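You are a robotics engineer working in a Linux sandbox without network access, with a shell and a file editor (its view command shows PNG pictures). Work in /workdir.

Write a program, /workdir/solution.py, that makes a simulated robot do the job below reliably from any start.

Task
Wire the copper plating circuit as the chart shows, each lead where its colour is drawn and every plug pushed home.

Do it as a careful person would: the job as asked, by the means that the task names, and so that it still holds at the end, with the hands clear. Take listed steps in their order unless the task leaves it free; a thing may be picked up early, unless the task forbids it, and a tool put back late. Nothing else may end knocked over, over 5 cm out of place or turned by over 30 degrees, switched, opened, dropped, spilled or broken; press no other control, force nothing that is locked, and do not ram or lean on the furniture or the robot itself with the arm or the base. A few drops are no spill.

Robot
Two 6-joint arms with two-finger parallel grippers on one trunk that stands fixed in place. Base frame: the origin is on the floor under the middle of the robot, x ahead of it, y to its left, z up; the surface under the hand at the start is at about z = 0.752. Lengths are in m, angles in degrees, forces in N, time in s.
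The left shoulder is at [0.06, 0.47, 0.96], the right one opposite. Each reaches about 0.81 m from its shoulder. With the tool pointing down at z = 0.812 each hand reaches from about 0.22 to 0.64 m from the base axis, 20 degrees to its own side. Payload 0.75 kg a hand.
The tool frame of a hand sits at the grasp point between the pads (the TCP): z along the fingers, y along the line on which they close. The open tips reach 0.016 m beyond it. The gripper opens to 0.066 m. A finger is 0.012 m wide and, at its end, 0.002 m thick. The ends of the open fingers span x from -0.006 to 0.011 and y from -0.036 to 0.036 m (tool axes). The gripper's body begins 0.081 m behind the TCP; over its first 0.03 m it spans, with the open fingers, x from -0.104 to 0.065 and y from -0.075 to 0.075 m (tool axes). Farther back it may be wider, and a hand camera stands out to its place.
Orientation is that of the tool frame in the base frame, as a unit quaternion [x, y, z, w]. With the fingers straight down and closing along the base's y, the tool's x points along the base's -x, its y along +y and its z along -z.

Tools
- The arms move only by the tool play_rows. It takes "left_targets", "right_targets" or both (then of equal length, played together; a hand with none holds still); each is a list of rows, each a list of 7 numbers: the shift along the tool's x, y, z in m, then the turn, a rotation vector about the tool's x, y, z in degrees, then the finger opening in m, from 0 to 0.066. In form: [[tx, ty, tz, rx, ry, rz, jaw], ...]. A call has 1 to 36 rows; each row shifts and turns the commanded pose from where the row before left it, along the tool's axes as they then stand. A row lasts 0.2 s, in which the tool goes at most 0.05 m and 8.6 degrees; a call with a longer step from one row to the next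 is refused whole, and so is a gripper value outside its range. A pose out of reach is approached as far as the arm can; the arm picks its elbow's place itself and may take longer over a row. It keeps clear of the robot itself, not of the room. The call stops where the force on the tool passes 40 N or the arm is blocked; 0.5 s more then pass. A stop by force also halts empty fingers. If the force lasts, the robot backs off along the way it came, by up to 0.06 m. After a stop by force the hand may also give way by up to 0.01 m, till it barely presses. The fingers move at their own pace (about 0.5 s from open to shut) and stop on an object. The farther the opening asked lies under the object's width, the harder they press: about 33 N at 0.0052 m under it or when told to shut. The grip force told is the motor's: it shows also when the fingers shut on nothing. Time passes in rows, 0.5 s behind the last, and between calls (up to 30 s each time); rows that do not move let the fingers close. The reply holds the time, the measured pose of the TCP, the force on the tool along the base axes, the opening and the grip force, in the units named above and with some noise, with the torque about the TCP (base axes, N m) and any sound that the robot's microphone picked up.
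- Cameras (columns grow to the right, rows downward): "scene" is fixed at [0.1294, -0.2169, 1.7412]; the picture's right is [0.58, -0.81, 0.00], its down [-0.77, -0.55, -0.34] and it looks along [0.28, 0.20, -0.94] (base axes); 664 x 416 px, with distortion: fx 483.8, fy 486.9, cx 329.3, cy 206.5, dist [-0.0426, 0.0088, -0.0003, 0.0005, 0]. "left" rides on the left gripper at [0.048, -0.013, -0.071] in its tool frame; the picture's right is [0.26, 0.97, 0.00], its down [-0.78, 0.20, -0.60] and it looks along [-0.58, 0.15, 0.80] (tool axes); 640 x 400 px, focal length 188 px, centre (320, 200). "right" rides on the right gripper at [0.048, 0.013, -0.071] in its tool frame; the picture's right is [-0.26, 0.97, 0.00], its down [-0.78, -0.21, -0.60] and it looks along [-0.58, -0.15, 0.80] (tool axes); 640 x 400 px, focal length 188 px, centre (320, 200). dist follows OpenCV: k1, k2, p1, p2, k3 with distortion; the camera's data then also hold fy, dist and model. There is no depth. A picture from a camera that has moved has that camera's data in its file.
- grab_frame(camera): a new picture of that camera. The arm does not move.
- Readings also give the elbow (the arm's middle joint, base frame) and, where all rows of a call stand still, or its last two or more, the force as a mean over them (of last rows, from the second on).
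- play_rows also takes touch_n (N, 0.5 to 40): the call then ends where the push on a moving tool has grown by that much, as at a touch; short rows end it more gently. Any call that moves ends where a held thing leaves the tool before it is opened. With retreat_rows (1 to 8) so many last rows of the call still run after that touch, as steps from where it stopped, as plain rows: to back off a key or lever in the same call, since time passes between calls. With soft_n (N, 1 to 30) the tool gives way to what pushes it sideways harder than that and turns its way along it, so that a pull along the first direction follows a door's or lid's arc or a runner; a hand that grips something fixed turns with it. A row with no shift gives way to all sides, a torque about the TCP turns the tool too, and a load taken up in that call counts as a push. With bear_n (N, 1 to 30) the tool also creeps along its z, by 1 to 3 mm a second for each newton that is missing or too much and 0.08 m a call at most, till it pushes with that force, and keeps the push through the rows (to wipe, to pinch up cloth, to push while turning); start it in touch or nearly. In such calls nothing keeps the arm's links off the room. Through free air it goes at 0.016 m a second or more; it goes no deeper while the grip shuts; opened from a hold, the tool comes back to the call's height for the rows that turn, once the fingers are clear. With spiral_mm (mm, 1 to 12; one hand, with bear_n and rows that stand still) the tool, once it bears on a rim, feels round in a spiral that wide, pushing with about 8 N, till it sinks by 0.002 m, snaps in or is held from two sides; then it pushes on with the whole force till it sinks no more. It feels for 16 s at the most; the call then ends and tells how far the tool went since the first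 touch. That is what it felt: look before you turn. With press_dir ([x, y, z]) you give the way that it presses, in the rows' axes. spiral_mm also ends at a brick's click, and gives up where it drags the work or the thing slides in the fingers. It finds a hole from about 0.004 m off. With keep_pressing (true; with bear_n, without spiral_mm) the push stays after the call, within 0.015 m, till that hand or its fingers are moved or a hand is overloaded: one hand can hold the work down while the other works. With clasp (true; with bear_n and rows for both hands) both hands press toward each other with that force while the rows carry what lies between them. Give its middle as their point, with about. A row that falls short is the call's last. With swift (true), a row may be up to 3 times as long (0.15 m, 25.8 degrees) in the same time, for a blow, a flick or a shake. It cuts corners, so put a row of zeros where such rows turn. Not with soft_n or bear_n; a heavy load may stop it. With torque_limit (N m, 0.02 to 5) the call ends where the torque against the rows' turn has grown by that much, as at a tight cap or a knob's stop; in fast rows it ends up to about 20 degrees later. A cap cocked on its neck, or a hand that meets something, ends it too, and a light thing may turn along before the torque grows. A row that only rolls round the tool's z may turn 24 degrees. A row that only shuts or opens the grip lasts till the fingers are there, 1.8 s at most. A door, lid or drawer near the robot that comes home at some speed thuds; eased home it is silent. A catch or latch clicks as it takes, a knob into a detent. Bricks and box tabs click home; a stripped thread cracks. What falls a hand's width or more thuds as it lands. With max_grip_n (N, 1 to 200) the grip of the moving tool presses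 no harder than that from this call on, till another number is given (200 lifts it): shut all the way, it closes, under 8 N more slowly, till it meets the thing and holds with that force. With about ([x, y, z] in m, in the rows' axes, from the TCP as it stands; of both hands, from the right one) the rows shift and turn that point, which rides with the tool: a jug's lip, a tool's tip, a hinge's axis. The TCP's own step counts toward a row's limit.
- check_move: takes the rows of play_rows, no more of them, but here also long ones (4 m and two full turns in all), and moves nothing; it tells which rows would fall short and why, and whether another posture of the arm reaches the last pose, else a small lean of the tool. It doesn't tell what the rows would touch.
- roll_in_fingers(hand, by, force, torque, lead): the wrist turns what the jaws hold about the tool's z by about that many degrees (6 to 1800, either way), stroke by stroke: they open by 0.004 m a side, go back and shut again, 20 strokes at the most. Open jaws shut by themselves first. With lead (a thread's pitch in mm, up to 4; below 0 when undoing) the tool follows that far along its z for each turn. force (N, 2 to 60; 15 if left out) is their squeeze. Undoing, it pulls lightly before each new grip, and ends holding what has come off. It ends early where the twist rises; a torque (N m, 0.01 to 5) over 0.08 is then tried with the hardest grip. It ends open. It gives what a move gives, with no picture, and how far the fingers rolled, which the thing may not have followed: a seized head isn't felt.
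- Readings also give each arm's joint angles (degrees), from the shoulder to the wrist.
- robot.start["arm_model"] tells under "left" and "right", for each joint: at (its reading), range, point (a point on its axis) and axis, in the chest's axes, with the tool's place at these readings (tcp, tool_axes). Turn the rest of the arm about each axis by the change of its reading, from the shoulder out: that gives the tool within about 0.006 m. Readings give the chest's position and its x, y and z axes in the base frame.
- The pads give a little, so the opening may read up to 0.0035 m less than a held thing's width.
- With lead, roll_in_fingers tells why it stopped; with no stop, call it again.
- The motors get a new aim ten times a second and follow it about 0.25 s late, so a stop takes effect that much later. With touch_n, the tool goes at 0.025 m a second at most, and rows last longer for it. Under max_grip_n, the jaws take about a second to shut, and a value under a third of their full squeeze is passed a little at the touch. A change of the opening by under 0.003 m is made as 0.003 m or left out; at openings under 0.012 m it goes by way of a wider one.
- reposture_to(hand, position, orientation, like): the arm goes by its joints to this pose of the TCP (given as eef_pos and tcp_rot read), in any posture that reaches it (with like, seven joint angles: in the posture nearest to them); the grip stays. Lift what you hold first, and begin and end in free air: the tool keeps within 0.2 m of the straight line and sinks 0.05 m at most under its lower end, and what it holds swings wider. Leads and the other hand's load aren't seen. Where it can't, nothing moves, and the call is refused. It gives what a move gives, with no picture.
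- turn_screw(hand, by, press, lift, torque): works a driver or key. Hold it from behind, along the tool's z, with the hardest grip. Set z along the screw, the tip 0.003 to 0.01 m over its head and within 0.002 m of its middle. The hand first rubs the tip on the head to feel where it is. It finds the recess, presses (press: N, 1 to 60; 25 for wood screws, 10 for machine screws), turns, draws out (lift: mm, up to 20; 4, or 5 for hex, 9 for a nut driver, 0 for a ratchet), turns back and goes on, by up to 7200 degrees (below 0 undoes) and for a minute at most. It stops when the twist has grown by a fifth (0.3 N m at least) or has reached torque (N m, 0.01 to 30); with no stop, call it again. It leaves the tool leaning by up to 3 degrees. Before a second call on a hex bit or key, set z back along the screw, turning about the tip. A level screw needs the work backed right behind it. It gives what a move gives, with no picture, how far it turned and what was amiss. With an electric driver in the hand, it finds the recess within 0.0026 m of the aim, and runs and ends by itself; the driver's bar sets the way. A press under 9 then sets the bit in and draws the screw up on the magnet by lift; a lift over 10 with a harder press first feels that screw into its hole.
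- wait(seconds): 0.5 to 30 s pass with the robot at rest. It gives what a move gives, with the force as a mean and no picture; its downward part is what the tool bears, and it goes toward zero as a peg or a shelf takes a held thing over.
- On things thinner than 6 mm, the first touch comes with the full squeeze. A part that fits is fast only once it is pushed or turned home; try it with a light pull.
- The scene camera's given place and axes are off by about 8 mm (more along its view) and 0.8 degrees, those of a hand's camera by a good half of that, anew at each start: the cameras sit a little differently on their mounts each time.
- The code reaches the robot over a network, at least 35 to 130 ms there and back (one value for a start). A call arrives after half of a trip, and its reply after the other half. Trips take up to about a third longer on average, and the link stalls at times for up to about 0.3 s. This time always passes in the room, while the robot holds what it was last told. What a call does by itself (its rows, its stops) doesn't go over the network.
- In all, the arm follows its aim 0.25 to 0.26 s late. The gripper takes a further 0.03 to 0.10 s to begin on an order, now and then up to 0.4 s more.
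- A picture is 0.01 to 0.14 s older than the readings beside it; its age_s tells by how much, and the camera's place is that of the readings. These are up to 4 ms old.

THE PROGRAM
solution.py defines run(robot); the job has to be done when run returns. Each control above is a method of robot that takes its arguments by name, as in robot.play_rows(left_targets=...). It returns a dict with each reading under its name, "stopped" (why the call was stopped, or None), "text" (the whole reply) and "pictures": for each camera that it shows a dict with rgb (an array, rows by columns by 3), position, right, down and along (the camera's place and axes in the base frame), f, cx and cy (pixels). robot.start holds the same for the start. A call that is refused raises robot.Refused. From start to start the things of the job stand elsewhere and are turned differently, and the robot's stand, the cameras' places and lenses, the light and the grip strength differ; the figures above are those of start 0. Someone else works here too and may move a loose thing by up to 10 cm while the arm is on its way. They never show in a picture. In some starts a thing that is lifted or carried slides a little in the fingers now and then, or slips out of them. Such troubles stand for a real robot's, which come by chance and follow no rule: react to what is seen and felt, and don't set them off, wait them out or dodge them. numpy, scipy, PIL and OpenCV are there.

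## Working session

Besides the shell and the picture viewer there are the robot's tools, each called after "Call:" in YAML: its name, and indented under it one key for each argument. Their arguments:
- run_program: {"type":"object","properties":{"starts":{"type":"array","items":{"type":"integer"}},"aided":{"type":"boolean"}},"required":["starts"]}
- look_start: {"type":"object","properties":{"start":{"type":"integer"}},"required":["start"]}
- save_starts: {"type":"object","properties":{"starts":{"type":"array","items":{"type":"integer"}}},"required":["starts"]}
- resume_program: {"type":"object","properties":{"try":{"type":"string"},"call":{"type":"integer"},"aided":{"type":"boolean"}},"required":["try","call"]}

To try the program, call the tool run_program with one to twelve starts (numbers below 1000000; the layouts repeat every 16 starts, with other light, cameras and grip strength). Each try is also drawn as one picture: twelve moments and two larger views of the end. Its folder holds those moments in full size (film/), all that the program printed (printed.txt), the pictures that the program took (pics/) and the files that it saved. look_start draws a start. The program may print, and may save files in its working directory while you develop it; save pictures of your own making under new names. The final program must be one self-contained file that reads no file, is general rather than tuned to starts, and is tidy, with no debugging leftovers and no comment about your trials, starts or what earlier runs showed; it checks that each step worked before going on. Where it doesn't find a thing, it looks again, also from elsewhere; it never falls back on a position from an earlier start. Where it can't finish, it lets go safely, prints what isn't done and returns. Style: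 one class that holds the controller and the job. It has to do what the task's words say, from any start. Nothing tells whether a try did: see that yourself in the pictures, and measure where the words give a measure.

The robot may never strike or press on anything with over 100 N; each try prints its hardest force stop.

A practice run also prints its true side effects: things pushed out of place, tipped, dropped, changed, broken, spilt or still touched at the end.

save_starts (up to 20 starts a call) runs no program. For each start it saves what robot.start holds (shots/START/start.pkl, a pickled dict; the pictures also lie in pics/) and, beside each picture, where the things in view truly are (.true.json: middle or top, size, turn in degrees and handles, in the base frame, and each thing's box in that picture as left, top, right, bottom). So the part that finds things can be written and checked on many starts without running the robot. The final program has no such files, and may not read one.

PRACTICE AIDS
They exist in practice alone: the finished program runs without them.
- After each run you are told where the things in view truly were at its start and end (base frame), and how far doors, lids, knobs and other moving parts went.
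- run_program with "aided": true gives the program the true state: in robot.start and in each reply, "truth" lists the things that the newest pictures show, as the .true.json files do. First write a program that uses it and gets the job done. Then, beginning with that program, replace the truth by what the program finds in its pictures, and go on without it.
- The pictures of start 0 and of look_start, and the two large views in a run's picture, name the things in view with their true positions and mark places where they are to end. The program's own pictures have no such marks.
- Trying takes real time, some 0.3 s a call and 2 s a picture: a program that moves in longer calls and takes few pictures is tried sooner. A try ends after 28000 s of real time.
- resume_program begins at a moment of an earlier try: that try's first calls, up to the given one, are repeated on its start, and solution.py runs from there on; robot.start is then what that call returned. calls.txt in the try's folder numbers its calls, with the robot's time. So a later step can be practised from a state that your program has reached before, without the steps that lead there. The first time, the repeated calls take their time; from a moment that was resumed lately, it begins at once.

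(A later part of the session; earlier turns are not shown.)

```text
#41 right 2 t 52.4 at [-102.9  109.5  100.2] lag [ 0.   0.6 -0.1 -0.   0.3 -0. ] F [-4.1, -4.3, 1.4] w 0.0122 32.2   
#42 right 4 t 54.0 at [-101.8  109.2  100.9] lag [-0.1  0.5 -0.1 -0.1  0.1 -0.2] F [-2.0, -2.3, 0.5] w 0.0281 0.1   
#43 right 4 t 55.3 at [-131.4  105.3  124.4] lag [-0.3  2.1 -0.4 -0.4 -0.1  0.1] F [2.2, 6.7, -3.9] w 0.0281 0.0   
#44 look 9 right True q 0.34 n 342 s 0.3 [ 0.2  0.3 -0.7] [ 0.  -0.1 -0. ]
       truth bla [-92.5 110.   88. ] yaw 6 tilt 1 ; tool pitch 63.4 
  * standing True black [-93.3 110.1  76.6] yaw 117.6 pitch -89.9 q 0.64 sh 1.00 like 0.00 gap -0.3
#45 right 27 t 61.7 at [ -19.3 -258.3  170.3] lag [ 0.1 -0.6  0.2  0.2 -0.2 -0. ] F [-4.7, -1.0, 0.0] w 0.0659 0.1   
#46 look 10 right True q 0.45 n 203 s 0.1 [-0.4 -0.5  0.1] [ 0.  0. -0.]
       truth  ; tool pitch 20.0 
#47 right 7 t 63.9 at [  28.1 -298.6  167.6] lag [ 0.1 -0.7  0.1  0.9 -0.1 -0. ] F [0.9, 0.7, 1.7] w 0.0659 0.1   
#48 look 11 right True q 0.37 n 176 s 0.1 [ 0.3 -0.   0. ] [-0.1  0.   0. ]
       truth  ; tool pitch 5.2 
#49 right 9 t 66.5 at [-102.  -338.6  147.5] lag [ 0.3 -0.8  0.3  0.5 -0.9  0.1] F [-0.1, 0.3, 1.4] w 0.0659 0.0   
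#50 look 12 right True q 0.39 n 125 s 0.3 [ 0.2  0.4 -0.7] [ 0.   0.1 -0. ]
       truth  ; tool pitch 19.9 
#51 right 13 t 69.9 at [-41.8 -79.6 220.9] lag [-0.  -0.5 -0.  -0.1  0.3  0.1] F [-6.0, -4.6, -2.5] w 0.0659 0.0   
#52 look 13 right True q 0.54 n 558 s 2.4 [-1.2  1.3 -1.4] [ 0.  -0.3 -0.1]
       truth  ; tool pitch 10.6

start 103: the program ran to its end; ended at 73 s after 56 calls; force stops 0; side effects: none; picture: runs/011_start103/film.png
truly, at the start (base frame, m): red test lead middle [0.526, 0.115, 0.743]; red banana plug middle [0.386, 0.155, 0.747], turned -97.0 degrees; red banana plug middle [0.381, 0.111, 0.747], turned -97.0 degrees; yellow test lead middle [0.465, -0.329, 0.743]; yellow banana plug middle [0.325, -0.309, 0.747], turned -88.0 degrees; yellow banana plug middle [0.317, -0.354, 0.747], turned -86.0 degrees; blue test lead middle [0.381, 0.175, 0.742]; blue banana plug middle [0.288, 0.145, 0.747], turned -120.0 degrees; blue banana plug middle [0.267, 0.107, 0.747], turned -120.0 degrees; black test lead middle [0.494, -0.375, 0.743]; black banana plug middle [0.357, -0.423, 0.747], turned -62.0 degrees; black banana plug middle [0.377, -0.462, 0.747], turned -62.0 degrees; wiring chart middle [0.714, -0.166, 0.873], turned -92.0 degrees
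truly, at the end (base frame, m): red test lead middle [0.526, 0.115, 0.743]; red banana plug middle [0.386, 0.155, 0.747], turned -97.0 degrees; red banana plug middle [0.381, 0.111, 0.747], turned -97.0 degrees; yellow test lead middle [0.463, -0.314, 0.745]; yellow banana plug middle [0.325, -0.309, 0.747], turned -87.0 degrees; yellow banana plug middle [0.318, -0.352, 0.747], turned -77.0 degrees; blue test lead middle [0.381, 0.175, 0.742]; blue banana plug middle [0.288, 0.145, 0.747], turned -120.0 degrees; blue banana plug middle [0.267, 0.107, 0.747], turned -120.0 degrees; black test lead middle [0.43, -0.143, 0.813]; black banana plug middle [0.326, 0.01, 0.828], turned -90.0 degrees; black banana plug middle [0.441, -0.37, 0.747], turned -13.0 degrees; wiring chart middle [0.714, -0.166, 0.873], turned -92.0 degrees; red bottle cap middle [0.515, 0.488, 0.76], turned -90.0 degrees; centrifuge rotor middle [0.335, -0.575, 0.761], turned -90.0 degrees
.4] F [-2.0, -1.3, 5.0] 0.0121
  * press [-0.1  0.5 -5.9] [-0.2  0.   0. ] lag [-0.  -0.7 -0.5 -0.8  0.5  0.2] F [-1.2, -0.9, 6.9] 0.0121
  * press [-0.5  0.4 -9.5] [-0.3  0.   0.2] lag [-0.  -0.6 -0.4 -1.1  0.4  0.3] F [1.0, 2.2, 2.9] 0.0121
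  * press [ -0.1   0.5 -10.4] [-0.2  0.   0.1] lag [-0.1 -0.8 -0.6 -0.9  0.5 -0.1] F [0.0, 2.5, 5.4] 0.0121
  * press [ -0.1   0.4 -11.2] [-0.1  0.   0.2] lag [-0.1 -1.  -0.5 -1.1  0.4 -0.2] F [0.1, 1.5, 8.4] 0.0121
  * press [  0.    0.4 -11.7] [0.  0.  0.1] lag [-0.1 -1.3 -0.5 -1.2  0.4 -0.1] F [-1.2, -0.6, 10.2] 0.0121
  * press [  0.    0.5 -12. ] [0.2 0.  0.1] lag [-0.1 -1.5 -0.5 -1.4  0.3  0.1] F [-0.7, 0.6, 11.8] 0.0121
  * press [ -0.1   0.4 -12.5] [0.  0.  0.1] lag [-0.1 -1.7 -0.6 -1.6  0.3  0.1] F [0.4, 0.5, 13.5] 0.0121
#44 right 1 t 55.3 at [-99.7 110.6 103.5] lag [-0.1 -1.6 -0.6 -1.9  0.1  0.2] F [4.4, 5.0, 9.7] w 0.0121 33.1   ['heard: snap']
  * press [ -0.4   0.3 -15.8] [-0.2  0.   0.2] lag [-0.1 -1.6 -0.6 -1.9  0.1  0.2] F [4.4, 5.0, 9.7] 0.0121
#45 right 2 t 56.3 at [-99.6 110.9 102.5] lag [-0.   0.7 -0.2  0.1  0.  -0.2] F [-1.1, -5.1, -1.1] w 0.0121 32.8   
#46 right 4 t 57.8 at [-99.  111.3 104.2] lag [-0.   0.7 -0.3 -0.   0.3 -0.5] F [-0.5, -4.7, 1.4] w 0.0281 0.0   
#47 right 4 t 59.2 at [-126.1  110.9  132.5] lag [-0.2  2.2 -0.4 -0.6 -0.   0.2] F [2.1, 8.3, -3.7] w 0.0281 0.1   
#48 look 12 right True q 0.41 n 465 s 0.3 [-0.6  0.2 -0.4] [ 0.  -0.1 -0. ]
       truth bla [-92.5 110.   88. ] yaw 0 tilt 1 ; tool pitch 55.2 
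  * standing True black [-93.5 110.2  75.4] yaw -62.1 pitch -89.4 q 0.52 sh 1.00 like 0.00 gap -1.5
#49 right 24 t 65.0 at [ -19.4 -256.2  168.6] lag [ 0.2 -0.4 -0.6  0.3 -0.4 -0.1] F [1.0, 0.4, 1.4] w 0.0659 0.0   
#50 look 13 right True q 0.52 n 202 s 0.3 [-0.1 -0.6  0.9] [-0.1  0.1 -0. ]
       truth  ; tool pitch 20.1 
#51 right 7 t 67.2 at [  29.  -299.8  165.6] lag [ 0.  -0.3 -0.3  0.8  0.  -0.3] F [0.0, 0.9, 2.7] w 0.0659 0.1   
#52 look 14 right True q 0.45 n 134 s 0.6 [0.8 0.9 0.5] [-0.1 -0.1  0.1]
       truth  ; tool pitch 5.5 
#53 right 9 t 69.7 at [-100.7 -336.6  150.1] lag [ 0.3 -0.8 -0.3  0.6 -0.2 -0.1] F [1.4, 0.3, 1.5] w 0.0659 0.0   
#54 look 15 right True q 0.46 n 93 s 0.1 [ 0.1 -0.3 -0.2] [ 0.1  0.  -0. ]
       truth  ; tool pitch 20.1 
#55 right 13 t 73.0 at [-39.7 -80.5 217.9] lag [-0.3 -0.3  0.3 -0.  -0.  -0.4] F [-4.8, -4.6, -0.9] w 0.0659 0.0   
#56 look 16 right True q 0.59 n 562 s 2.7 [-1.2  0.9 -1.6] [ 0.1 -0.1  0.3]
       truth  ; tool pitch 10.5

start 104: the program ran to its end; ended at 97 s after 79 calls; force stops 0; side effects: none; picture: runs/011_start104/film.png
truly, at the start (base frame, m): red test lead middle [0.474, 0.199, 0.742]; red banana plug middle [0.341, 0.243, 0.747], turned -110.0 degrees; red banana plug middle [0.326, 0.202, 0.747], turned -110.0 degrees; yellow test lead middle [0.456, -0.26, 0.743]; yellow banana plug middle [0.326, -0.195, 0.747], turned -108.0 degrees; yellow banana plug middle [0.312, -0.237, 0.747], turned -108.0 degrees; blue test lead middle [0.583, 0.28, 0.743]; blue banana plug middle [0.447, 0.331, 0.747], turned -102.0 degrees; blue banana plug middle [0.438, 0.288, 0.747], turned -102.0 degrees; black test lead middle [0.585, -0.339, 0.742]; black banana plug middle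 [0.445, -0.329, 0.747], turned -96.0 degrees; black banana plug middle [0.44, -0.372, 0.747], turned -96.0 degrees
truly, at the end (base frame, m): red test lead middle [0.474, 0.199, 0.742]; red banana plug middle [0.341, 0.243, 0.747], turned -110.0 degrees; red banana plug middle [0.326, 0.202, 0.747], turned -110.0 degrees; yellow test lead middle [0.461, -0.228, 0.743]; yellow banana plug middle [0.326, -0.195, 0.747], turned -108.0 degrees; yellow banana plug middle [0.312, -0.237, 0.747], turned -92.0 degrees; blue test lead middle [0.583, 0.28, 0.743]; blue banana plug middle [0.447, 0.331, 0.747], turned -102.0 degrees; blue banana plug middle [0.438, 0.288, 0.747], turned -102.0 degrees; black test lead middle [0.45, -0.023, 0.791]; black banana plug middle [0.376, 0.11, 0.828], turned -55.0 degrees; black banana plug middle [0.473, -0.262, 0.747], turned 2.0 degrees; wiring chart middle [0.814, -0.056, 0.873], turned -83.0 degrees; centrifuge rotor middle [0.385, -0.475, 0.761], turned -90.0 degrees
press [ -1.5  -0.9 -10.4] [-0.2 -0.1  0. ] lag [-0.2 -1.9 -0.5 -0.9  0.2  0. ] F [-0.9, -3.4, 11.4] 0.0122
  * press [ -1.3  -0.6 -10.8] [-0.  -0.1 -0. ] lag [-0.2 -2.1 -0.5 -1.   0.2  0.1] F [-4.4, -7.6, 14.1] 0.0122
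  * press [ -1.1  -0.7 -10.9] [-0.1 -0.2 -0.1] lag [-0.1 -2.3 -0.6 -1.2  0.5  0.2] F [-2.5, -6.0, 16.0] 0.0122
  * press [ -1.   -0.5 -11.3] [-0.3 -0.2 -0. ] lag [-0.1 -2.4 -0.9 -1.   0.6 -0.3] F [-2.0, -5.8, 14.7] 0.0122
  * press [ -0.8  -0.4 -11.4] [-0.1 -0.1 -0.2] lag [-0.1 -2.5 -1.1 -1.   0.8 -0.2] F [-3.6, -5.5, 18.9] 0.0122
  * press [ -0.8  -0.5 -11.6] [-0.2 -0.  -0.1] lag [-0.1 -2.7 -1.3 -0.8  0.8 -0.6] F [-2.7, -4.9, 18.5] 0.0122
  * press [ -0.8  -0.3 -11.8] [ 0.   0.2 -0.1] lag [-0.2 -2.9 -1.4 -0.5  0.6 -0.8] F [-3.5, -6.2, 19.5] 0.0122
#67 right 1 t 77.6 at [-99.7 106.1 103.1] lag [-0.2 -2.6 -1.4 -1.4  0.5  0.3] F [1.9, 2.7, 14.9] w 0.0122 33.6   ['heard: snap']
  * press [ -1.2  -0.4 -15.9] [ 0.1  0.1 -0.1] lag [-0.2 -2.6 -1.4 -1.4  0.5  0.3] F [1.9, 2.7, 14.9] 0.0122
#68 right 3 t 78.8 at [-99.8 106.1 103.4] lag [ 0.   0.5 -0.1  0.2  0.2 -0.2] F [-0.9, -0.9, 0.1] w 0.0122 32.5   
#69 right 4 t 80.4 at [-99.3 105.7 103.3] lag [-0.   0.5  0.   0.1  0.1 -0.3] F [-0.2, -0.3, -0.4] w 0.0281 0.1   
#70 right 4 t 81.9 at [-122.    88.4  132.3] lag [-0.3  1.8  0.  -1.1 -0.4  0.6] F [3.4, 7.2, -3.5] w 0.0281 0.1   
#71 look 9 right True q 0.40 n 393 s 0.4 [-0.4  0.1  0.8] [-0.1 -0.1 -0. ]
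       truth bla [-92.5 110.   88. ] yaw 35 tilt 1 ; tool pitch 54.6 
  * standing True black [-92.2 109.7  78.2] yaw 106.6 pitch -89.7 q 0.67 sh 1.00 like 0.00 gap 1.3
#72 right 24 t 87.8 at [ -22.  -259.   170.5] lag [-0.1 -1.   0.9  0.6 -0.5 -0.2] F [-7.6, -3.1, -0.4] w 0.0659 0.0   
#73 look 10 right True q 0.47 n 208 s 0.1 [-0.3 -0.3  0.6] [-0.   0.1  0.1]
       truth  ; tool pitch 20.6 
#74 right 7 t 90.1 at [  29.3 -301.8  169.2] lag [-0.2 -0.4 -0.7  0.9  1.  -0.2] F [-3.0, -2.0, -0.4] w 0.0659 0.1   
#75 look 11 right True q 0.38 n 132 s 0.5 [0.2 0.9 0.3] [-0.1 -0.   0.1]
       truth  ; tool pitch 5.7 
#76 right 10 t 92.9 at [ -99.1 -338.7  151.3] lag [-0.1 -0.8 -0.9  0.5  0.6 -0.4] F [0.4, 0.2, 2.5] w 0.0659 0.2   
#77 look 12 right True q 0.45 n 94 s 0.0 [-0.  -0.3  0.2] [ 0.1 -0.  -0. ]
       truth  ; tool pitch 20.1 
#78 right 17 t 97.2 at [-49.2 -90.5 221.9] lag [-0.1 -0.8  0.1  0.2  0.  -0.2] F [-9.4, -7.6, -1.9] w 0.0659 0.1   
#79 look 13 right True q 0.56 n 551 s 0.4 [ 0.1  0.6 -0.2] [ 0.  -0.2 -0.1]
       truth  ; tool pitch 9.8

start 105: the program ran to its end; ended at 73 s after 50 calls; force stops 0; side effects: none; picture: runs/011_start105/film.png
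truly, at the start (base frame, m): red test lead middle [0.535, 0.27, 0.743]; red banana plug middle [0.392, 0.294, 0.747], turned -91.0 degrees; red banana plug middle [0.391, 0.25, 0.747], turned -91.0 degrees; yellow test lead middle [0.566, -0.148, 0.748]; yellow banana plug middle [0.427, -0.156, 0.747], turned -75.0 degrees; yellow banana plug middle [0.439, -0.199, 0.747], turned -75.0 degrees; blue test lead middle [0.559, 0.355, 0.743]; blue banana plug middle [0.422, 0.402, 0.747], turned -100.0 degrees; blue banana plug middle [0.414, 0.359, 0.747], turned -100.0 degrees; black test lead middle [0.503, -0.182, 0.743]; black banana plug middle [0.363, -0.221, 0.747], turned -66.0 degrees; black banana plug middle [0.381, -0.261, 0.747], turned -66.0 degrees; centrifuge rotor middle [0.385, -0.425, 0.761], turned -90.0 degrees
truly, at the end (base frame, m): red test lead middle [0.535, 0.27, 0.743]; red banana plug middle [0.392, 0.294, 0.747], turned -91.0 degrees; red banana plug middle [0.391, 0.25, 0.747], turned -91.0 degrees; yellow test lead middle [0.557, -0.139, 0.749]; yellow banana plug middle [0.423, -0.143, 0.747], turned -80.0 degrees; yellow banana plug middle [0.42, -0.157, 0.75], turned -75.0 degrees; blue test lead middle [0.559, 0.355, 0.743]; blue banana plug middle [0.422, 0.402, 0.747], turned -100.0 degrees; blue banana plug middle [0.414, 0.359, 0.747], turned -100.0 degrees; black test lead middle [0.443, -0.001, 0.789]; black banana plug middle [0.376, 0.16, 0.828], turned -45.0 degrees; black banana plug middle [0.417, -0.239, 0.747], turned -20.0 degrees; wiring chart middle [0.781, 0.012, 0.873], turned -103.0 degrees; centrifuge rotor middle [0.385, -0.425, 0.761], turned -90.0 degrees; blue bottle cap middle [0.565, 0.713, 0.76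], turned -90.0 degrees
F [2.1, -0.5, 4.6] 0.0122
  * press [-0.2 -0.2 -5.1] [ 0.1  0.3 -0.1] lag [-0.3 -1.1 -0.7  0.2  0.2 -0.5] F [1.4, 2.5, 6.8] 0.0122
  * press [-0.8 -0.9 -9.6] [-0.2  0.3 -0.2] lag [-0.2 -0.9 -0.8 -0.1  0.2 -0.1] F [2.6, 1.7, 4.3] 0.0122
  * press [-0.8 -0.8 -9.8] [-0.2  0.2 -0. ] lag [-0.2 -1.2 -0.8  1.   0.6 -1.3] F [0.0, -0.9, 6.5] 0.0122
  * press [ -0.8  -0.4 -11.1] [-0.1  0.1 -0.2] lag [-0.1 -1.3 -1.   0.8  0.7 -1. ] F [-0.5, -0.9, 9.0] 0.0122
  * press [ -0.9  -0.4 -11.6] [-0.2 -0.1  0.2] lag [-0.1 -1.5 -0.9  0.8  0.6 -1.3] F [-1.9, -2.7, 10.1] 0.0122
  * press [ -0.4   0.  -12.4] [-0.2 -0.4  0.4] lag [-0.1 -1.6 -0.9  0.1  0.3 -1.1] F [-1.9, -2.6, 12.1] 0.0122
  * press [ -0.5   0.1 -12.9] [ 0.3 -0.3  0.1] lag [-0.1 -1.9 -0.6 -1.1 -0.   0.3] F [-1.6, -1.2, 14.4] 0.0122
#38 right 1 t 52.5 at [-99.2 104.6 104.7] lag [-0.1 -1.7 -0.7 -1.1 -0.2  0.4] F [2.7, 1.9, 9.2] w 0.0122 33.3   ['heard: snap']
  * press [ -0.9  -0.4 -16.7] [0.1 0.1 0.1] lag [-0.1 -1.7 -0.7 -1.1 -0.2  0.4] F [2.7, 1.9, 9.2] 0.0122
#39 right 2 t 53.5 at [-99.4 104.6 104.7] lag [ 0.1  0.6  0.1 -0.6  0.1  0.8] F [-0.2, 2.4, -2.5] w 0.0122 32.7   
#40 right 4 t 55.2 at [-98.9 104.7 105.2] lag [ 0.1  0.6 -0.  -0.7  0.2  0.6] F [0.8, 0.0, 0.4] w 0.0282 0.0   
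#41 right 4 t 56.6 at [-119.1   84.4  132.6] lag [-0.1  2.1 -0.3 -0.3  0.1  0.1] F [3.8, 7.3, -3.3] w 0.0282 0.1   
#42 look 9 right True q 0.42 n 372 s 0.3 [-0.2  0.5 -0.7] [ 0.   0.1 -0. ]
       truth bla [-92.5 110.   88. ] yaw 45 tilt 0 ; tool pitch 53.0 
  * standing True black [-92.8 110.1  77.9] yaw 148.8 pitch -89.7 q 0.71 sh 1.00 like 0.00 gap 1.0
#43 right 23 t 62.6 at [ -20.3 -258.   170.3] lag [ 0.2 -0.6  0.2  0.2 -0.1  0.2] F [-4.5, -2.5, 0.4] w 0.066 0.0   
#44 look 10 right True q 0.54 n 212 s 0.2 [-0.  -0.6  0.4] [-0.   0.1  0. ]
       truth  ; tool pitch 20.1 
#45 right 7 t 65.0 at [  27.9 -300.2  169.8] lag [ 0.1 -0.8 -0.2  0.6  0.5  0.2] F [0.9, 0.9, 0.8] w 0.066 0.0   
#46 look 11 right True q 0.41 n 156 s 1.0 [1.2 0.8 0.4] [-0.  -0.1  0.2]
       truth  ; tool pitch 5.5 
#47 right 11 t 68.2 at [ -99.6 -339.3  150.6] lag [-0.1 -0.8 -0.3  0.3  0.3 -0.4] F [0.6, 0.1, 2.2] w 0.066 0.0   
#48 look 12 right True q 0.49 n 93 s 0.0 [ 0.1 -0.1  0.1] [ 0.1  0.  -0. ]
       truth  ; tool pitch 20.0 
#49 right 16 t 72.3 at [ -69.  -109.2  218.1] lag [-0.2  0.2 -0.9  0.3  0.6  0.1] F [-6.8, -9.2, -2.4] w 0.066 0.0   
#50 look 13 right True q 0.61 n 540 s 2.5 [-1.7  1.2 -1.6] [ 0.2 -0.  -0.1]
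       truth  ; tool pitch 10.3

start 106: the program ran to its end; ended at 75 s after 57 calls; force stops 0; side effects: none; picture: runs/011_start106/film.png
truly, at the start (base frame, m): red test lead middle [0.552, 0.135, 0.742]; red banana plug middle [0.412, 0.155, 0.747], turned -80.0 degrees; red banana plug middle [0.42, 0.111, 0.747], turned -80.0 degrees; yellow test lead middle [0.54, -0.414, 0.742]; yellow banana plug middle [0.428, -0.321, 0.747], turned -121.0 degrees; yellow banana plug middle [0.406, -0.359, 0.747], turned -121.0 degrees; blue test lead middle [0.456, 0.215, 0.743]; blue banana plug middle [0.31, 0.211, 0.747], turned -80.0 degrees; blue banana plug middle [0.318, 0.168, 0.747], turned -80.0 degrees; black test lead middle [0.419, -0.365, 0.747]; black banana plug middle [0.276, -0.384, 0.747], turned -73.0 degrees; black banana plug middle [0.289, -0.426, 0.747], turned -73.0 degrees
truly, at the end (base frame, m): red test lead middle [0.552, 0.135, 0.742]; red banana plug middle [0.412, 0.155, 0.747], turned -80.0 degrees; red banana plug middle [0.42, 0.111, 0.747], turned -80.0 degrees; yellow test lead middle [0.54, -0.414, 0.743]; yellow banana plug middle [0.428, -0.321, 0.747], turned -121.0 degrees; yellow banana plug middle [0.406, -0.359, 0.747], turned -121.0 degrees; blue test lead middle [0.456, 0.215, 0.743]; blue banana plug middle [0.31, 0.211, 0.747], turned -80.0 degrees; blue banana plug middle [0.318, 0.168, 0.747], turned -80.0 degrees; black test lead middle [0.41, -0.125, 0.815]; black banana plug middle [0.326, 0.01, 0.828], turned -88.0 degrees; black banana plug middle [0.359, -0.335, 0.747], turned -11.0 degrees; red bottle cap middle [0.515, 0.488, 0.76], turned -90.0 degrees; wiring chart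 middle [0.726, 0.007, 0.873], turned -97.0 degrees; centrifuge rotor middle [0.335, -0.575, 0.761], turned -90.0 degrees
.0123
  * press [  0.1   0.3 -10. ] [ 0.   0.4 -0.2] lag [-0.2 -0.6 -1.  -1.   0.2  0.3] F [2.9, 4.9, 3.6] 0.0123
  * press [ -0.1   0.2 -10.8] [-0.2  0.2 -0.1] lag [-0.1 -0.8 -1.1 -0.7  0.5 -0.3] F [1.2, 4.1, 6.7] 0.0123
  * press [  0.1   0.4 -11.8] [ 0.  -0.2  0.2] lag [-0.1 -1.  -0.9 -1.4  0.3  0.2] F [1.3, 5.1, 9.2] 0.0123
  * press [  0.1   0.5 -11.9] [ 0.1 -0.2  0.2] lag [-0.1 -1.4 -0.7 -1.7  0.2  0.4] F [0.6, 2.5, 10.7] 0.0123
  * press [  0.    0.4 -12.3] [ 0.  -0.2  0.2] lag [-0.  -1.5 -0.8 -2.   0.3  0.5] F [2.0, 3.0, 12.4] 0.0123
  * press [  0.1   0.3 -13.1] [ 0.  -0.2  0.2] lag [-0.  -1.7 -0.8 -2.3  0.2  0.7] F [0.9, -0.1, 13.0] 0.0123
  * press [  0.1   0.3 -13.3] [ 0.1 -0.2  0.1] lag [ 0.  -1.9 -0.8 -2.5  0.3  0.8] F [3.0, 3.4, 15.4] 0.0123
#45 right 1 t 56.9 at [-101.8  110.6  103.1] lag [ 0.  -1.8 -0.8 -2.6  0.1  0.8] F [3.6, 4.5, 14.3] w 0.0123 25.0   ['heard: snap']
  * press [ -0.3  -0.2 -17.2] [-0.2  0.1  0.2] lag [ 0.  -1.8 -0.8 -2.6  0.1  0.8] F [3.6, 4.5, 14.3] 0.0123
#46 right 2 t 57.8 at [-101.8  110.7  103.2] lag [-0.   0.5  0.  -0.   0.   0.2] F [-1.5, -4.0, -2.6] w 0.0123 25.6   
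#47 right 4 t 59.4 at [-101.6  110.6  103.6] lag [ 0.   0.6 -0.  -0.2  0.2  0.2] F [-1.3, -3.6, 1.4] w 0.0283 0.2   
#48 right 4 t 60.8 at [-128.7  109.8  132.5] lag [-0.2  2.2 -0.7 -0.3  0.2  0.1] F [1.9, 5.5, -2.9] w 0.0283 0.0   
#49 look 12 right True q 0.48 n 483 s 0.2 [-0.6  0.3 -0. ] [-0.  -0.1  0. ]
       truth bla [-92.5 110.   88. ] yaw 2 tilt 1 ; tool pitch 54.1 
  * standing True black [-92.8 109.8  77.4] yaw -62.9 pitch -89.9 q 0.49 sh 1.00 like 0.00 gap 0.5
#50 right 24 t 66.6 at [ -22.4 -259.   167.1] lag [ 0.1 -0.4 -0.2  0.2 -0.1  0. ] F [-1.4, 0.4, 0.9] w 0.0659 0.0   
#51 look 13 right True q 0.51 n 221 s 0.2 [-0.4 -0.4  0.4] [-0.1  0.1  0. ]
       truth  ; tool pitch 20.7 
#52 right 7 t 68.8 at [  27.8 -299.4  166.1] lag [ 0.  -0.5  0.1  0.7 -0.  -0. ] F [1.3, 0.7, 2.7] w 0.0659 0.1   
#53 look 14 right True q 0.43 n 165 s 0.9 [1.1 0.9 0.3] [-0.1  0.   0.2]
       truth  ; tool pitch 5.5 
#54 right 9 t 71.4 at [-101.3 -338.1  147.5] lag [ 0.3 -0.4 -0.1  0.4 -0.4  0. ] F [-1.1, 0.4, 0.9] w 0.0659 0.0   
#55 look 15 right True q 0.52 n 113 s 0.1 [ 0.  -0.6  0.3] [ 0.1 -0.  -0.1]
       truth  ; tool pitch 20.4 
#56 right 12 t 74.6 at [-40.5 -80.9 217.8] lag [-0.4 -0.4  0.4  0.2 -0.1 -0.3] F [-4.0, -3.9, -1.3] w 0.0659 0.1   
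#57 look 16 right True q 0.64 n 573 s 1.4 [-0.7  0.7 -1.3] [-0.  -0.2 -0. ]
       truth  ; tool pitch 10.7

start 107: the program ran to its end; ended at 99 s after 82 calls; force stops 0; side effects: none; picture: runs/011_start107/film.png
truly, at the start (base frame, m): red test lead middle [0.446, 0.203, 0.744]; red banana plug middle [0.301, 0.195, 0.747], turned -78.0 degrees; red banana plug middle [0.309, 0.151, 0.747], turned -75.0 degrees; yellow test lead middle [0.562, -0.263, 0.743]; yellow banana plug middle [0.416, -0.26, 0.747], turned -83.0 degrees; yellow banana plug middle [0.423, -0.303, 0.747], turned -84.0 degrees; blue test lead middle [0.544, 0.276, 0.743]; blue banana plug middle [0.38, 0.295, 0.747], turned -90.0 degrees; blue banana plug middle [0.431, 0.249, 0.747], turned -108.0 degrees; black test lead middle [0.412, -0.296, 0.743]; black banana plug middle [0.269, -0.272, 0.747], turned -91.0 degrees; black banana plug middle [0.268, -0.316, 0.747], turned -91.0 degrees
truly, at the end (base frame, m): red test lead middle [0.446, 0.203, 0.744]; red banana plug middle [0.301, 0.195, 0.747], turned -78.0 degrees; red banana plug middle [0.309, 0.151, 0.747], turned -75.0 degrees; yellow test lead middle [0.549, -0.238, 0.747]; yellow banana plug middle [0.412, -0.224, 0.747], turned -90.0 degrees; yellow banana plug middle [0.403, -0.219, 0.76], turned -101.0 degrees; blue test lead middle [0.544, 0.276, 0.743]; blue banana plug middle [0.38, 0.295, 0.747], turned -90.0 degrees; blue banana plug middle [0.431, 0.249, 0.747], turned -108.0 degrees; black test lead middle [0.415, -0.093, 0.81]; black banana plug middle [0.326, 0.06, 0.828], turned -75.0 degrees; black banana plug middle [0.355, -0.293, 0.747], turned -56.0 degrees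; centrifuge rotor middle [0.335, -0.525, 0.761], turned -90.0 degrees
.4] 0.0121
  * press [-2.5 -0.7 -9.9] [-0.2  0.2 -0.1] lag [ 0.  -1.2 -1.1 -1.3  0.3  0.3] F [1.5, 5.3, 7.5] 0.0121
  * press [ -2.4  -0.8 -11.1] [-0.3  0.1 -0. ] lag [ 0.1 -1.5 -1.  -1.   0.3 -0.3] F [-1.9, 1.8, 9.5] 0.0121
  * press [ -2.4  -0.2 -12.1] [-0.2 -0.   0. ] lag [ 0.1 -1.6 -1.1 -1.1  0.4 -0.3] F [-1.9, 0.4, 12.5] 0.0121
  * press [ -2.3  -0.2 -12.5] [-0.2 -0.   0. ] lag [ 0.1 -1.8 -1.2 -1.   0.5 -0.5] F [-2.2, 0.9, 14.1] 0.0121
  * press [ -2.3  -0.4 -12.9] [ 0.  -0.2  0. ] lag [ 0.2 -2.  -1.1 -1.5  0.7 -0.1] F [-2.8, -0.1, 16.4] 0.0121
  * press [ -2.2  -0.4 -13. ] [ 0.  -0.2  0. ] lag [ 0.3 -2.2 -1.1 -1.7  0.8  0. ] F [-2.0, 1.0, 17.5] 0.0121
  * press [ -2.2  -0.4 -13. ] [ 0.  -0.2  0. ] lag [ 0.3 -2.4 -1.2 -1.9  0.9  0.2] F [-0.9, 0.9, 17.5] 0.0121
#70 right 1 t 79.9 at [-102.8  107.4  102.5] lag [ 0.3 -2.3 -1.2 -2.1  0.7  0.2] F [0.7, 5.7, 15.6] w 0.0121 29.3   ['heard: snap']
  * press [ -2.3  -0.7 -17. ] [-0.3  0.1  0.3] lag [ 0.3 -2.3 -1.2 -2.1  0.7  0.2] F [0.7, 5.7, 15.6] 0.0121
#71 right 2 t 80.9 at [-103.   107.6  102.6] lag [ 0.   0.6 -0.   0.   0.1 -0. ] F [-0.2, -3.1, -0.3] w 0.0121 29.1   
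#72 right 4 t 82.5 at [-102.9  107.7  102.9] lag [ 0.   0.5 -0.   0.   0.  -0.2] F [0.2, -2.5, 0.0] w 0.0282 0.1   
#73 right 4 t 83.9 at [-131.7   99.9  127.7] lag [-0.3  2.  -0.4 -0.6 -0.3  0.6] F [1.6, 8.1, -4.1] w 0.0282 0.1   
#74 look 12 right True q 0.42 n 402 s 0.4 [-0.1  0.7 -0.3] [ 0.1 -0.1 -0.1]
       truth bla [-92.5 110.   88. ] yaw 15 tilt 1 ; tool pitch 62.5 
  * standing True black [-92.9 110.3  77.3] yaw -66.2 pitch -90.0 q 0.64 sh 1.00 like 0.00 gap 0.4
#75 right 25 t 90.0 at [ -21.3 -256.9  169.7] lag [ 0.2 -0.7 -0.2  0.3 -0.5 -0. ] F [0.5, 0.5, 1.4] w 0.066 0.1   
#76 look 13 right True q 0.46 n 206 s 0.3 [ 0.5 -0.2  0.5] [-0.1  0.1  0.1]
       truth  ; tool pitch 20.2 
#77 right 7 t 92.3 at [  28.7 -299.   168.2] lag [ 0.2 -0.6 -0.1  0.7  0.  -0.1] F [2.4, 0.9, 1.8] w 0.066 0.0   
#78 look 14 right True q 0.30 n 144 s 1.2 [0.7 1.2 0.4] [-0.1 -0.   0.2]
       truth  ; tool pitch 5.1 
#79 right 9 t 95.0 at [-101.  -337.9  149.6] lag [ 0.1 -0.7 -0.2  0.6 -0.3 -0.3] F [0.3, -0.2, 2.9] w 0.066 0.1   
#80 look 15 right True q 0.43 n 88 s 0.2 [0.3 0.2 0.5] [-0.  -0.   0.1]
       truth  ; tool pitch 20.1 
#81 right 13 t 98.4 at [-40.8 -78.8 217.6] lag [-0.2 -0.4  0.3  0.3 -0.3 -0.2] F [-7.7, -6.1, -1.8] w 0.066 0.1   
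#82 look 16 right True q 0.56 n 559 s 0.7 [-0.5  0.4 -0.6] [ 0.1 -0.1  0.1]
       truth  ; tool pitch 10.6

start 108: the program ran to its end; ended at 80 s after 59 calls; force stops 0; side effects: none; picture: runs/011_start108/film.png
truly, at the start (base frame, m): red test lead middle [0.522, 0.131, 0.743]; red banana plug middle [0.38, 0.102, 0.747], turned -69.0 degrees; red banana plug middle [0.394, 0.06, 0.747], turned -68.0 degrees; yellow test lead middle [0.484, -0.357, 0.743]; yellow banana plug middle [0.339, -0.362, 0.747], turned -79.0 degrees; yellow banana plug middle [0.347, -0.405, 0.747], turned -79.0 degrees; blue test lead middle [0.422, 0.162, 0.743]; blue banana plug middle [0.275, 0.17, 0.747], turned -85.0 degrees; blue banana plug middle [0.282, 0.126, 0.747], turned -84.0 degrees; black test lead middle [0.509, -0.515, 0.742]; black banana plug middle [0.381, -0.475, 0.747], turned -118.0 degrees; black banana plug middle [0.361, -0.514, 0.747], turned -118.0 degrees; centrifuge rotor middle [0.335, -0.625, 0.761], turned -90.0 degrees; centrifuge lid middle [0.555, -0.625, 0.777], turned -90.0 degrees
truly, at the end (base frame, m): red test lead middle [0.522, 0.131, 0.743]; red banana plug middle [0.38, 0.102, 0.747], turned -69.0 degrees; red banana plug middle [0.394, 0.06, 0.747], turned -68.0 degrees; yellow test lead middle [0.484, -0.357, 0.742]; yellow banana plug middle [0.339, -0.362, 0.747], turned -79.0 degrees; yellow banana plug middle [0.347, -0.405, 0.747], turned -78.0 degrees; blue test lead middle [0.422, 0.162, 0.743]; blue banana plug middle [0.275, 0.17, 0.747], turned -85.0 degrees; blue banana plug middle [0.282, 0.126, 0.747], turned -84.0 degrees; black test lead middle [0.417, -0.183, 0.804]; black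 banana plug middle [0.326, -0.04, 0.828], turned -90.0 degrees; black banana plug middle [0.431, -0.406, 0.748], turned 74.0 degrees; wiring chart middle [0.751, -0.158, 0.873], turned -79.0 degrees; red bottle cap middle [0.515, 0.438, 0.76], turned -90.0 degrees; centrifuge rotor middle [0.335, -0.625, 0.761], turned -90.0 degrees
.6 -4.8]
  * press [-1.3  0.5 -5.2] [-0. -0. -0.] lag [-0.1 -0.4 -0.  -0.7  1.  -0.2] F [-2.6, -4.9, 5.8] 0.0123
  * press [-1.5  0.4 -8. ] [-0.1  0.3  0.1] lag [-0.2 -0.5 -0.1 -0.7  0.7 -0.2] F [-0.1, -1.4, 3.4] 0.0123
  * press [ -1.2   0.7 -10. ] [0.1 0.3 0. ] lag [-0.3 -0.7 -0.  -0.6  0.5 -0.3] F [0.1, -1.4, 5.2] 0.0123
  * press [ -1.4   0.5 -11.4] [-0.1  0.1  0.2] lag [-0.3 -0.8  0.  -0.8  0.5 -0.5] F [-2.5, -4.6, 9.9] 0.0123
  * press [ -1.4   0.6 -11.8] [-0.   0.1 -0. ] lag [-0.3 -1.1 -0.1 -0.7  0.7 -0.6] F [-2.9, -3.7, 11.4] 0.0123
  * press [ -1.1   0.8 -12.3] [-0.1 -0.2  0.1] lag [-0.2 -1.2 -0.2 -1.1  0.8 -0.5] F [-5.2, -3.9, 13.8] 0.0123
  * press [ -1.2   0.8 -12.8] [-0.1 -0.2  0.1] lag [-0.2 -1.4 -0.3 -1.3  1.  -0.5] F [-2.1, -5.1, 16.2] 0.0123
#47 right 1 t 60.2 at [-101.3  110.9  100.6] lag [-0.2 -1.1 -0.3 -1.8  1.   0.4] F [0.6, 1.9, 13.4] w 0.0123 30.6   ['heard: snap']
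  * press [ -1.4   0.7 -16.5] [ 0.2 -0.2 -0. ] lag [-0.2 -1.1 -0.3 -1.8  1.   0.4] F [0.6, 1.9, 13.4] 0.0123
#48 right 2 t 61.2 at [-101.2  110.9  100.5] lag [ 0.   0.6 -0.  -0.1  0.1 -0.1] F [-1.7, -0.4, 0.5] w 0.0123 31.4   
#49 right 4 t 62.8 at [-100.3  110.5  100.7] lag [-0.1  0.5  0.1 -0.2  0.  -0.2] F [-0.7, 0.1, -0.3] w 0.0283 0.1   
#50 right 4 t 64.2 at [-129.8  108.7  124.4] lag [-0.3  2.2 -0.3 -0.6  0.1  0.1] F [0.6, 6.2, -4.4] w 0.0283 0.1   
#51 look 12 right True q 0.45 n 368 s 0.2 [-0.2  0.2  0.1] [-0.  -0.  -0.2]
       truth bla [-92.5 110.   88. ] yaw 0 tilt 1 ; tool pitch 63.9 
  * standing True black [-93.1 110.3  76.8] yaw 112.5 pitch -89.8 q 0.65 sh 1.00 like 0.00 gap -0.1
#52 right 29 t 71.1 at [ -21.5 -258.1  169.1] lag [ 0.1 -0.8  0.4  0.1 -0.4 -0.1] F [-3.7, -0.2, -0.2] w 0.0661 0.0   
#53 look 13 right True q 0.47 n 223 s 0.2 [-0.6 -0.4  0.5] [-0.  0.  0.]
       truth  ; tool pitch 20.1 
#54 right 7 t 73.4 at [  29.6 -300.4  169.5] lag [-0.  -0.8  0.6  0.4 -0.  -0.2] F [-3.5, 0.3, 1.2] w 0.0661 0.0   
#55 look 14 right True q 0.40 n 175 s 0.7 [0.8 0.8 0.5] [-0.1  0.   0.2]
       truth  ; tool pitch 4.8 
#56 right 10 t 76.2 at [ -99.7 -340.8  151.1] lag [ 0.1 -0.9 -0.5  0.3 -0.1  0.1] F [0.3, -0.4, 2.7] w 0.0661 0.0   
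#57 look 15 right True q 0.49 n 118 s 0.1 [ 0.  -0.2  0.5] [-0. -0. -0.]
       truth  ; tool pitch 19.8 
#58 right 15 t 80.1 at [-40.6 -80.3 218.3] lag [-0.1 -0.4  0.3 -0.2  0.1  0.2] F [-5.7, -4.4, -1.1] w 0.0661 0.0   
#59 look 16 right True q 0.60 n 560 s 1.2 [-0.8  0.2 -1. ] [ 0.1 -0.2  0. ]
       truth  ; tool pitch 10.5

start 109: the program ran to its end; ended at 76 s after 57 calls; force stops 0; side effects: none; picture: runs/011_start109/film.png
truly, at the start (base frame, m): red test lead middle [0.519, 0.06, 0.742]; red banana plug middle [0.387, 0.109, 0.747], turned -111.0 degrees; red banana plug middle [0.371, 0.068, 0.747], turned -111.0 degrees; yellow test lead middle [0.525, -0.386, 0.743]; yellow banana plug middle [0.42, -0.37, 0.747], turned -102.0 degrees; yellow banana plug middle [0.411, -0.413, 0.747], turned -102.0 degrees; blue test lead middle [0.443, 0.18, 0.743]; blue banana plug middle [0.299, 0.199, 0.747], turned -89.0 degrees; blue banana plug middle [0.3, 0.155, 0.747], turned -89.0 degrees; black test lead middle [0.452, -0.41, 0.743]; black banana plug middle [0.311, -0.375, 0.747], turned -95.0 degrees; black banana plug middle [0.307, -0.419, 0.747], turned -95.0 degrees
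truly, at the end (base frame, m): red test lead middle [0.519, 0.06, 0.742]; red banana plug middle [0.387, 0.109, 0.747], turned -111.0 degrees; red banana plug middle [0.371, 0.068, 0.747], turned -111.0 degrees; yellow test lead middle [0.499, -0.365, 0.745]; yellow banana plug middle [0.416, -0.352, 0.747], turned -122.0 degrees; yellow banana plug middle [0.372, -0.325, 0.749], turned -107.0 degrees; blue test lead middle [0.443, 0.18, 0.743]; blue banana plug middle [0.299, 0.199, 0.747], turned -89.0 degrees; blue banana plug middle [0.3, 0.155, 0.747], turned -89.0 degrees; black test lead middle [0.4, -0.194, 0.793]; black banana plug middle [0.326, -0.04, 0.828], turned -89.0 degrees; black banana plug middle [0.35, -0.414, 0.747], turned -40.0 degrees; wiring chart middle [0.718, -0.246, 0.873], turned -103.0 degrees; red bottle cap middle [0.515, 0.438, 0.76], turned -90.0 degrees; centrifuge rotor middle [0.335, -0.625, 0.761], turned -90.0 degrees
, 6.0] 0.0122
  * press [-0.8  0.8 -5.9] [ 0.1  0.1 -0.2] lag [-0.2 -0.7 -0.4 -0.5  0.7 -0.1] F [-1.7, -1.5, 7.2] 0.0122
  * press [-0.7  0.6 -9.9] [-0.2  0.  -0.1] lag [-0.2 -0.4 -0.6 -0.7  0.7  0. ] F [0.4, -1.2, 5.4] 0.0122
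  * press [ -0.6   0.8 -10.2] [-0.2  0.   0.1] lag [-0.2 -0.8 -0.6 -0.4  0.8 -0.6] F [-1.1, -1.9, 8.2] 0.0122
  * press [ -0.8   0.8 -10.9] [0.1 0.  0.1] lag [-0.2 -1.  -0.6 -0.7  0.7 -0.3] F [-2.6, 0.0, 10.1] 0.0122
  * press [ -0.7   0.8 -11.2] [ 0.  -0.1  0.2] lag [-0.2 -1.3 -0.6 -1.   0.7 -0.3] F [-1.4, -0.4, 11.1] 0.0122
  * press [ -0.6   0.8 -12.1] [ 0.  -0.1  0.2] lag [-0.2 -1.5 -0.6 -1.3  0.7 -0.1] F [-1.7, -0.4, 13.1] 0.0122
  * press [ -0.8   0.8 -12.7] [ 0.  -0.1  0.4] lag [-0.2 -1.8 -0.4 -1.7  0.5 -0. ] F [-1.6, -2.1, 15.0] 0.0122
#45 right 1 t 57.2 at [-97.9 110.9 101.3] lag [-0.2 -1.4 -0.8 -1.7  0.6 -0.1] F [0.3, -1.7, 14.6] w 0.0122 32.9   ['heard: snap']
  * press [ -0.8   0.6 -16.9] [-0.3  0.   0.1] lag [-0.2 -1.4 -0.8 -1.7  0.6 -0.1] F [0.3, -1.7, 14.6] 0.0122
#46 right 2 t 58.2 at [-97.9 111.  101.4] lag [ 0.   0.6 -0.   0.   0.1 -0. ] F [-3.2, -1.0, -1.7] w 0.0122 32.9   
#47 right 4 t 59.8 at [-96.2 111.1 102.5] lag [-0.1  0.5  0.  -0.5  0.   0.1] F [0.2, 1.1, 0.5] w 0.0281 0.0   
#48 right 4 t 61.1 at [-122.6  109.3  131.2] lag [-0.4  2.1 -0.4 -0.3 -0.1 -0. ] F [1.4, 5.5, -2.8] w 0.0281 0.0   
#49 look 12 right True q 0.48 n 468 s 0.3 [-0.1  0.6 -0.4] [ 0. -0. -0.]
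       truth bla [-92.5 110.   88. ] yaw 1 tilt 1 ; tool pitch 53.0 
  * standing True black [-93.5 110.2  75.3] yaw -0.5 pitch -89.7 q 0.51 sh 1.00 like 0.00 gap -1.6
#50 right 26 t 67.3 at [ -18.8 -258.3  169.5] lag [ 0.2 -0.5 -0.5  0.  -0.2  0.3] F [-0.6, -0.6, 0.9] w 0.0659 0.0   
#51 look 13 right True q 0.51 n 208 s 0.2 [ 0.3 -0.4  0.5] [-0.   0.1  0. ]
       truth  ; tool pitch 19.9 
#52 right 7 t 69.5 at [  29.3 -298.9  168.7] lag [ 0.2 -0.5 -0.2  0.4  0.4  0.1] F [-0.8, 1.0, 2.1] w 0.0659 0.1   
#53 look 14 right True q 0.38 n 149 s 0.7 [0.9 0.6 0.3] [-0.1  0.   0.2]
       truth  ; tool pitch 5.2 
#54 right 9 t 72.1 at [-100.1 -339.5  148.5] lag [ 0.2 -0.4 -0.4  0.6 -0.3 -0.1] F [-0.4, -0.1, 1.4] w 0.0659 0.0   
#55 look 15 right True q 0.48 n 92 s 0.5 [ 0.7  0.5 -0.2] [-0.   0.1  0.1]
       truth  ; tool pitch 20.1 
#56 right 15 t 75.8 at [-39.3 -78.8 218.6] lag [-0.  -0.1 -0.1 -0.3  0.1 -0.2] F [-5.2, -3.7, -0.8] w 0.0659 0.0   
#57 look 16 right True q 0.59 n 562 s 1.6 [-1.2  0.9 -1.1] [ 0.1 -0.1  0. ]
       truth  ; tool pitch 10.4
```

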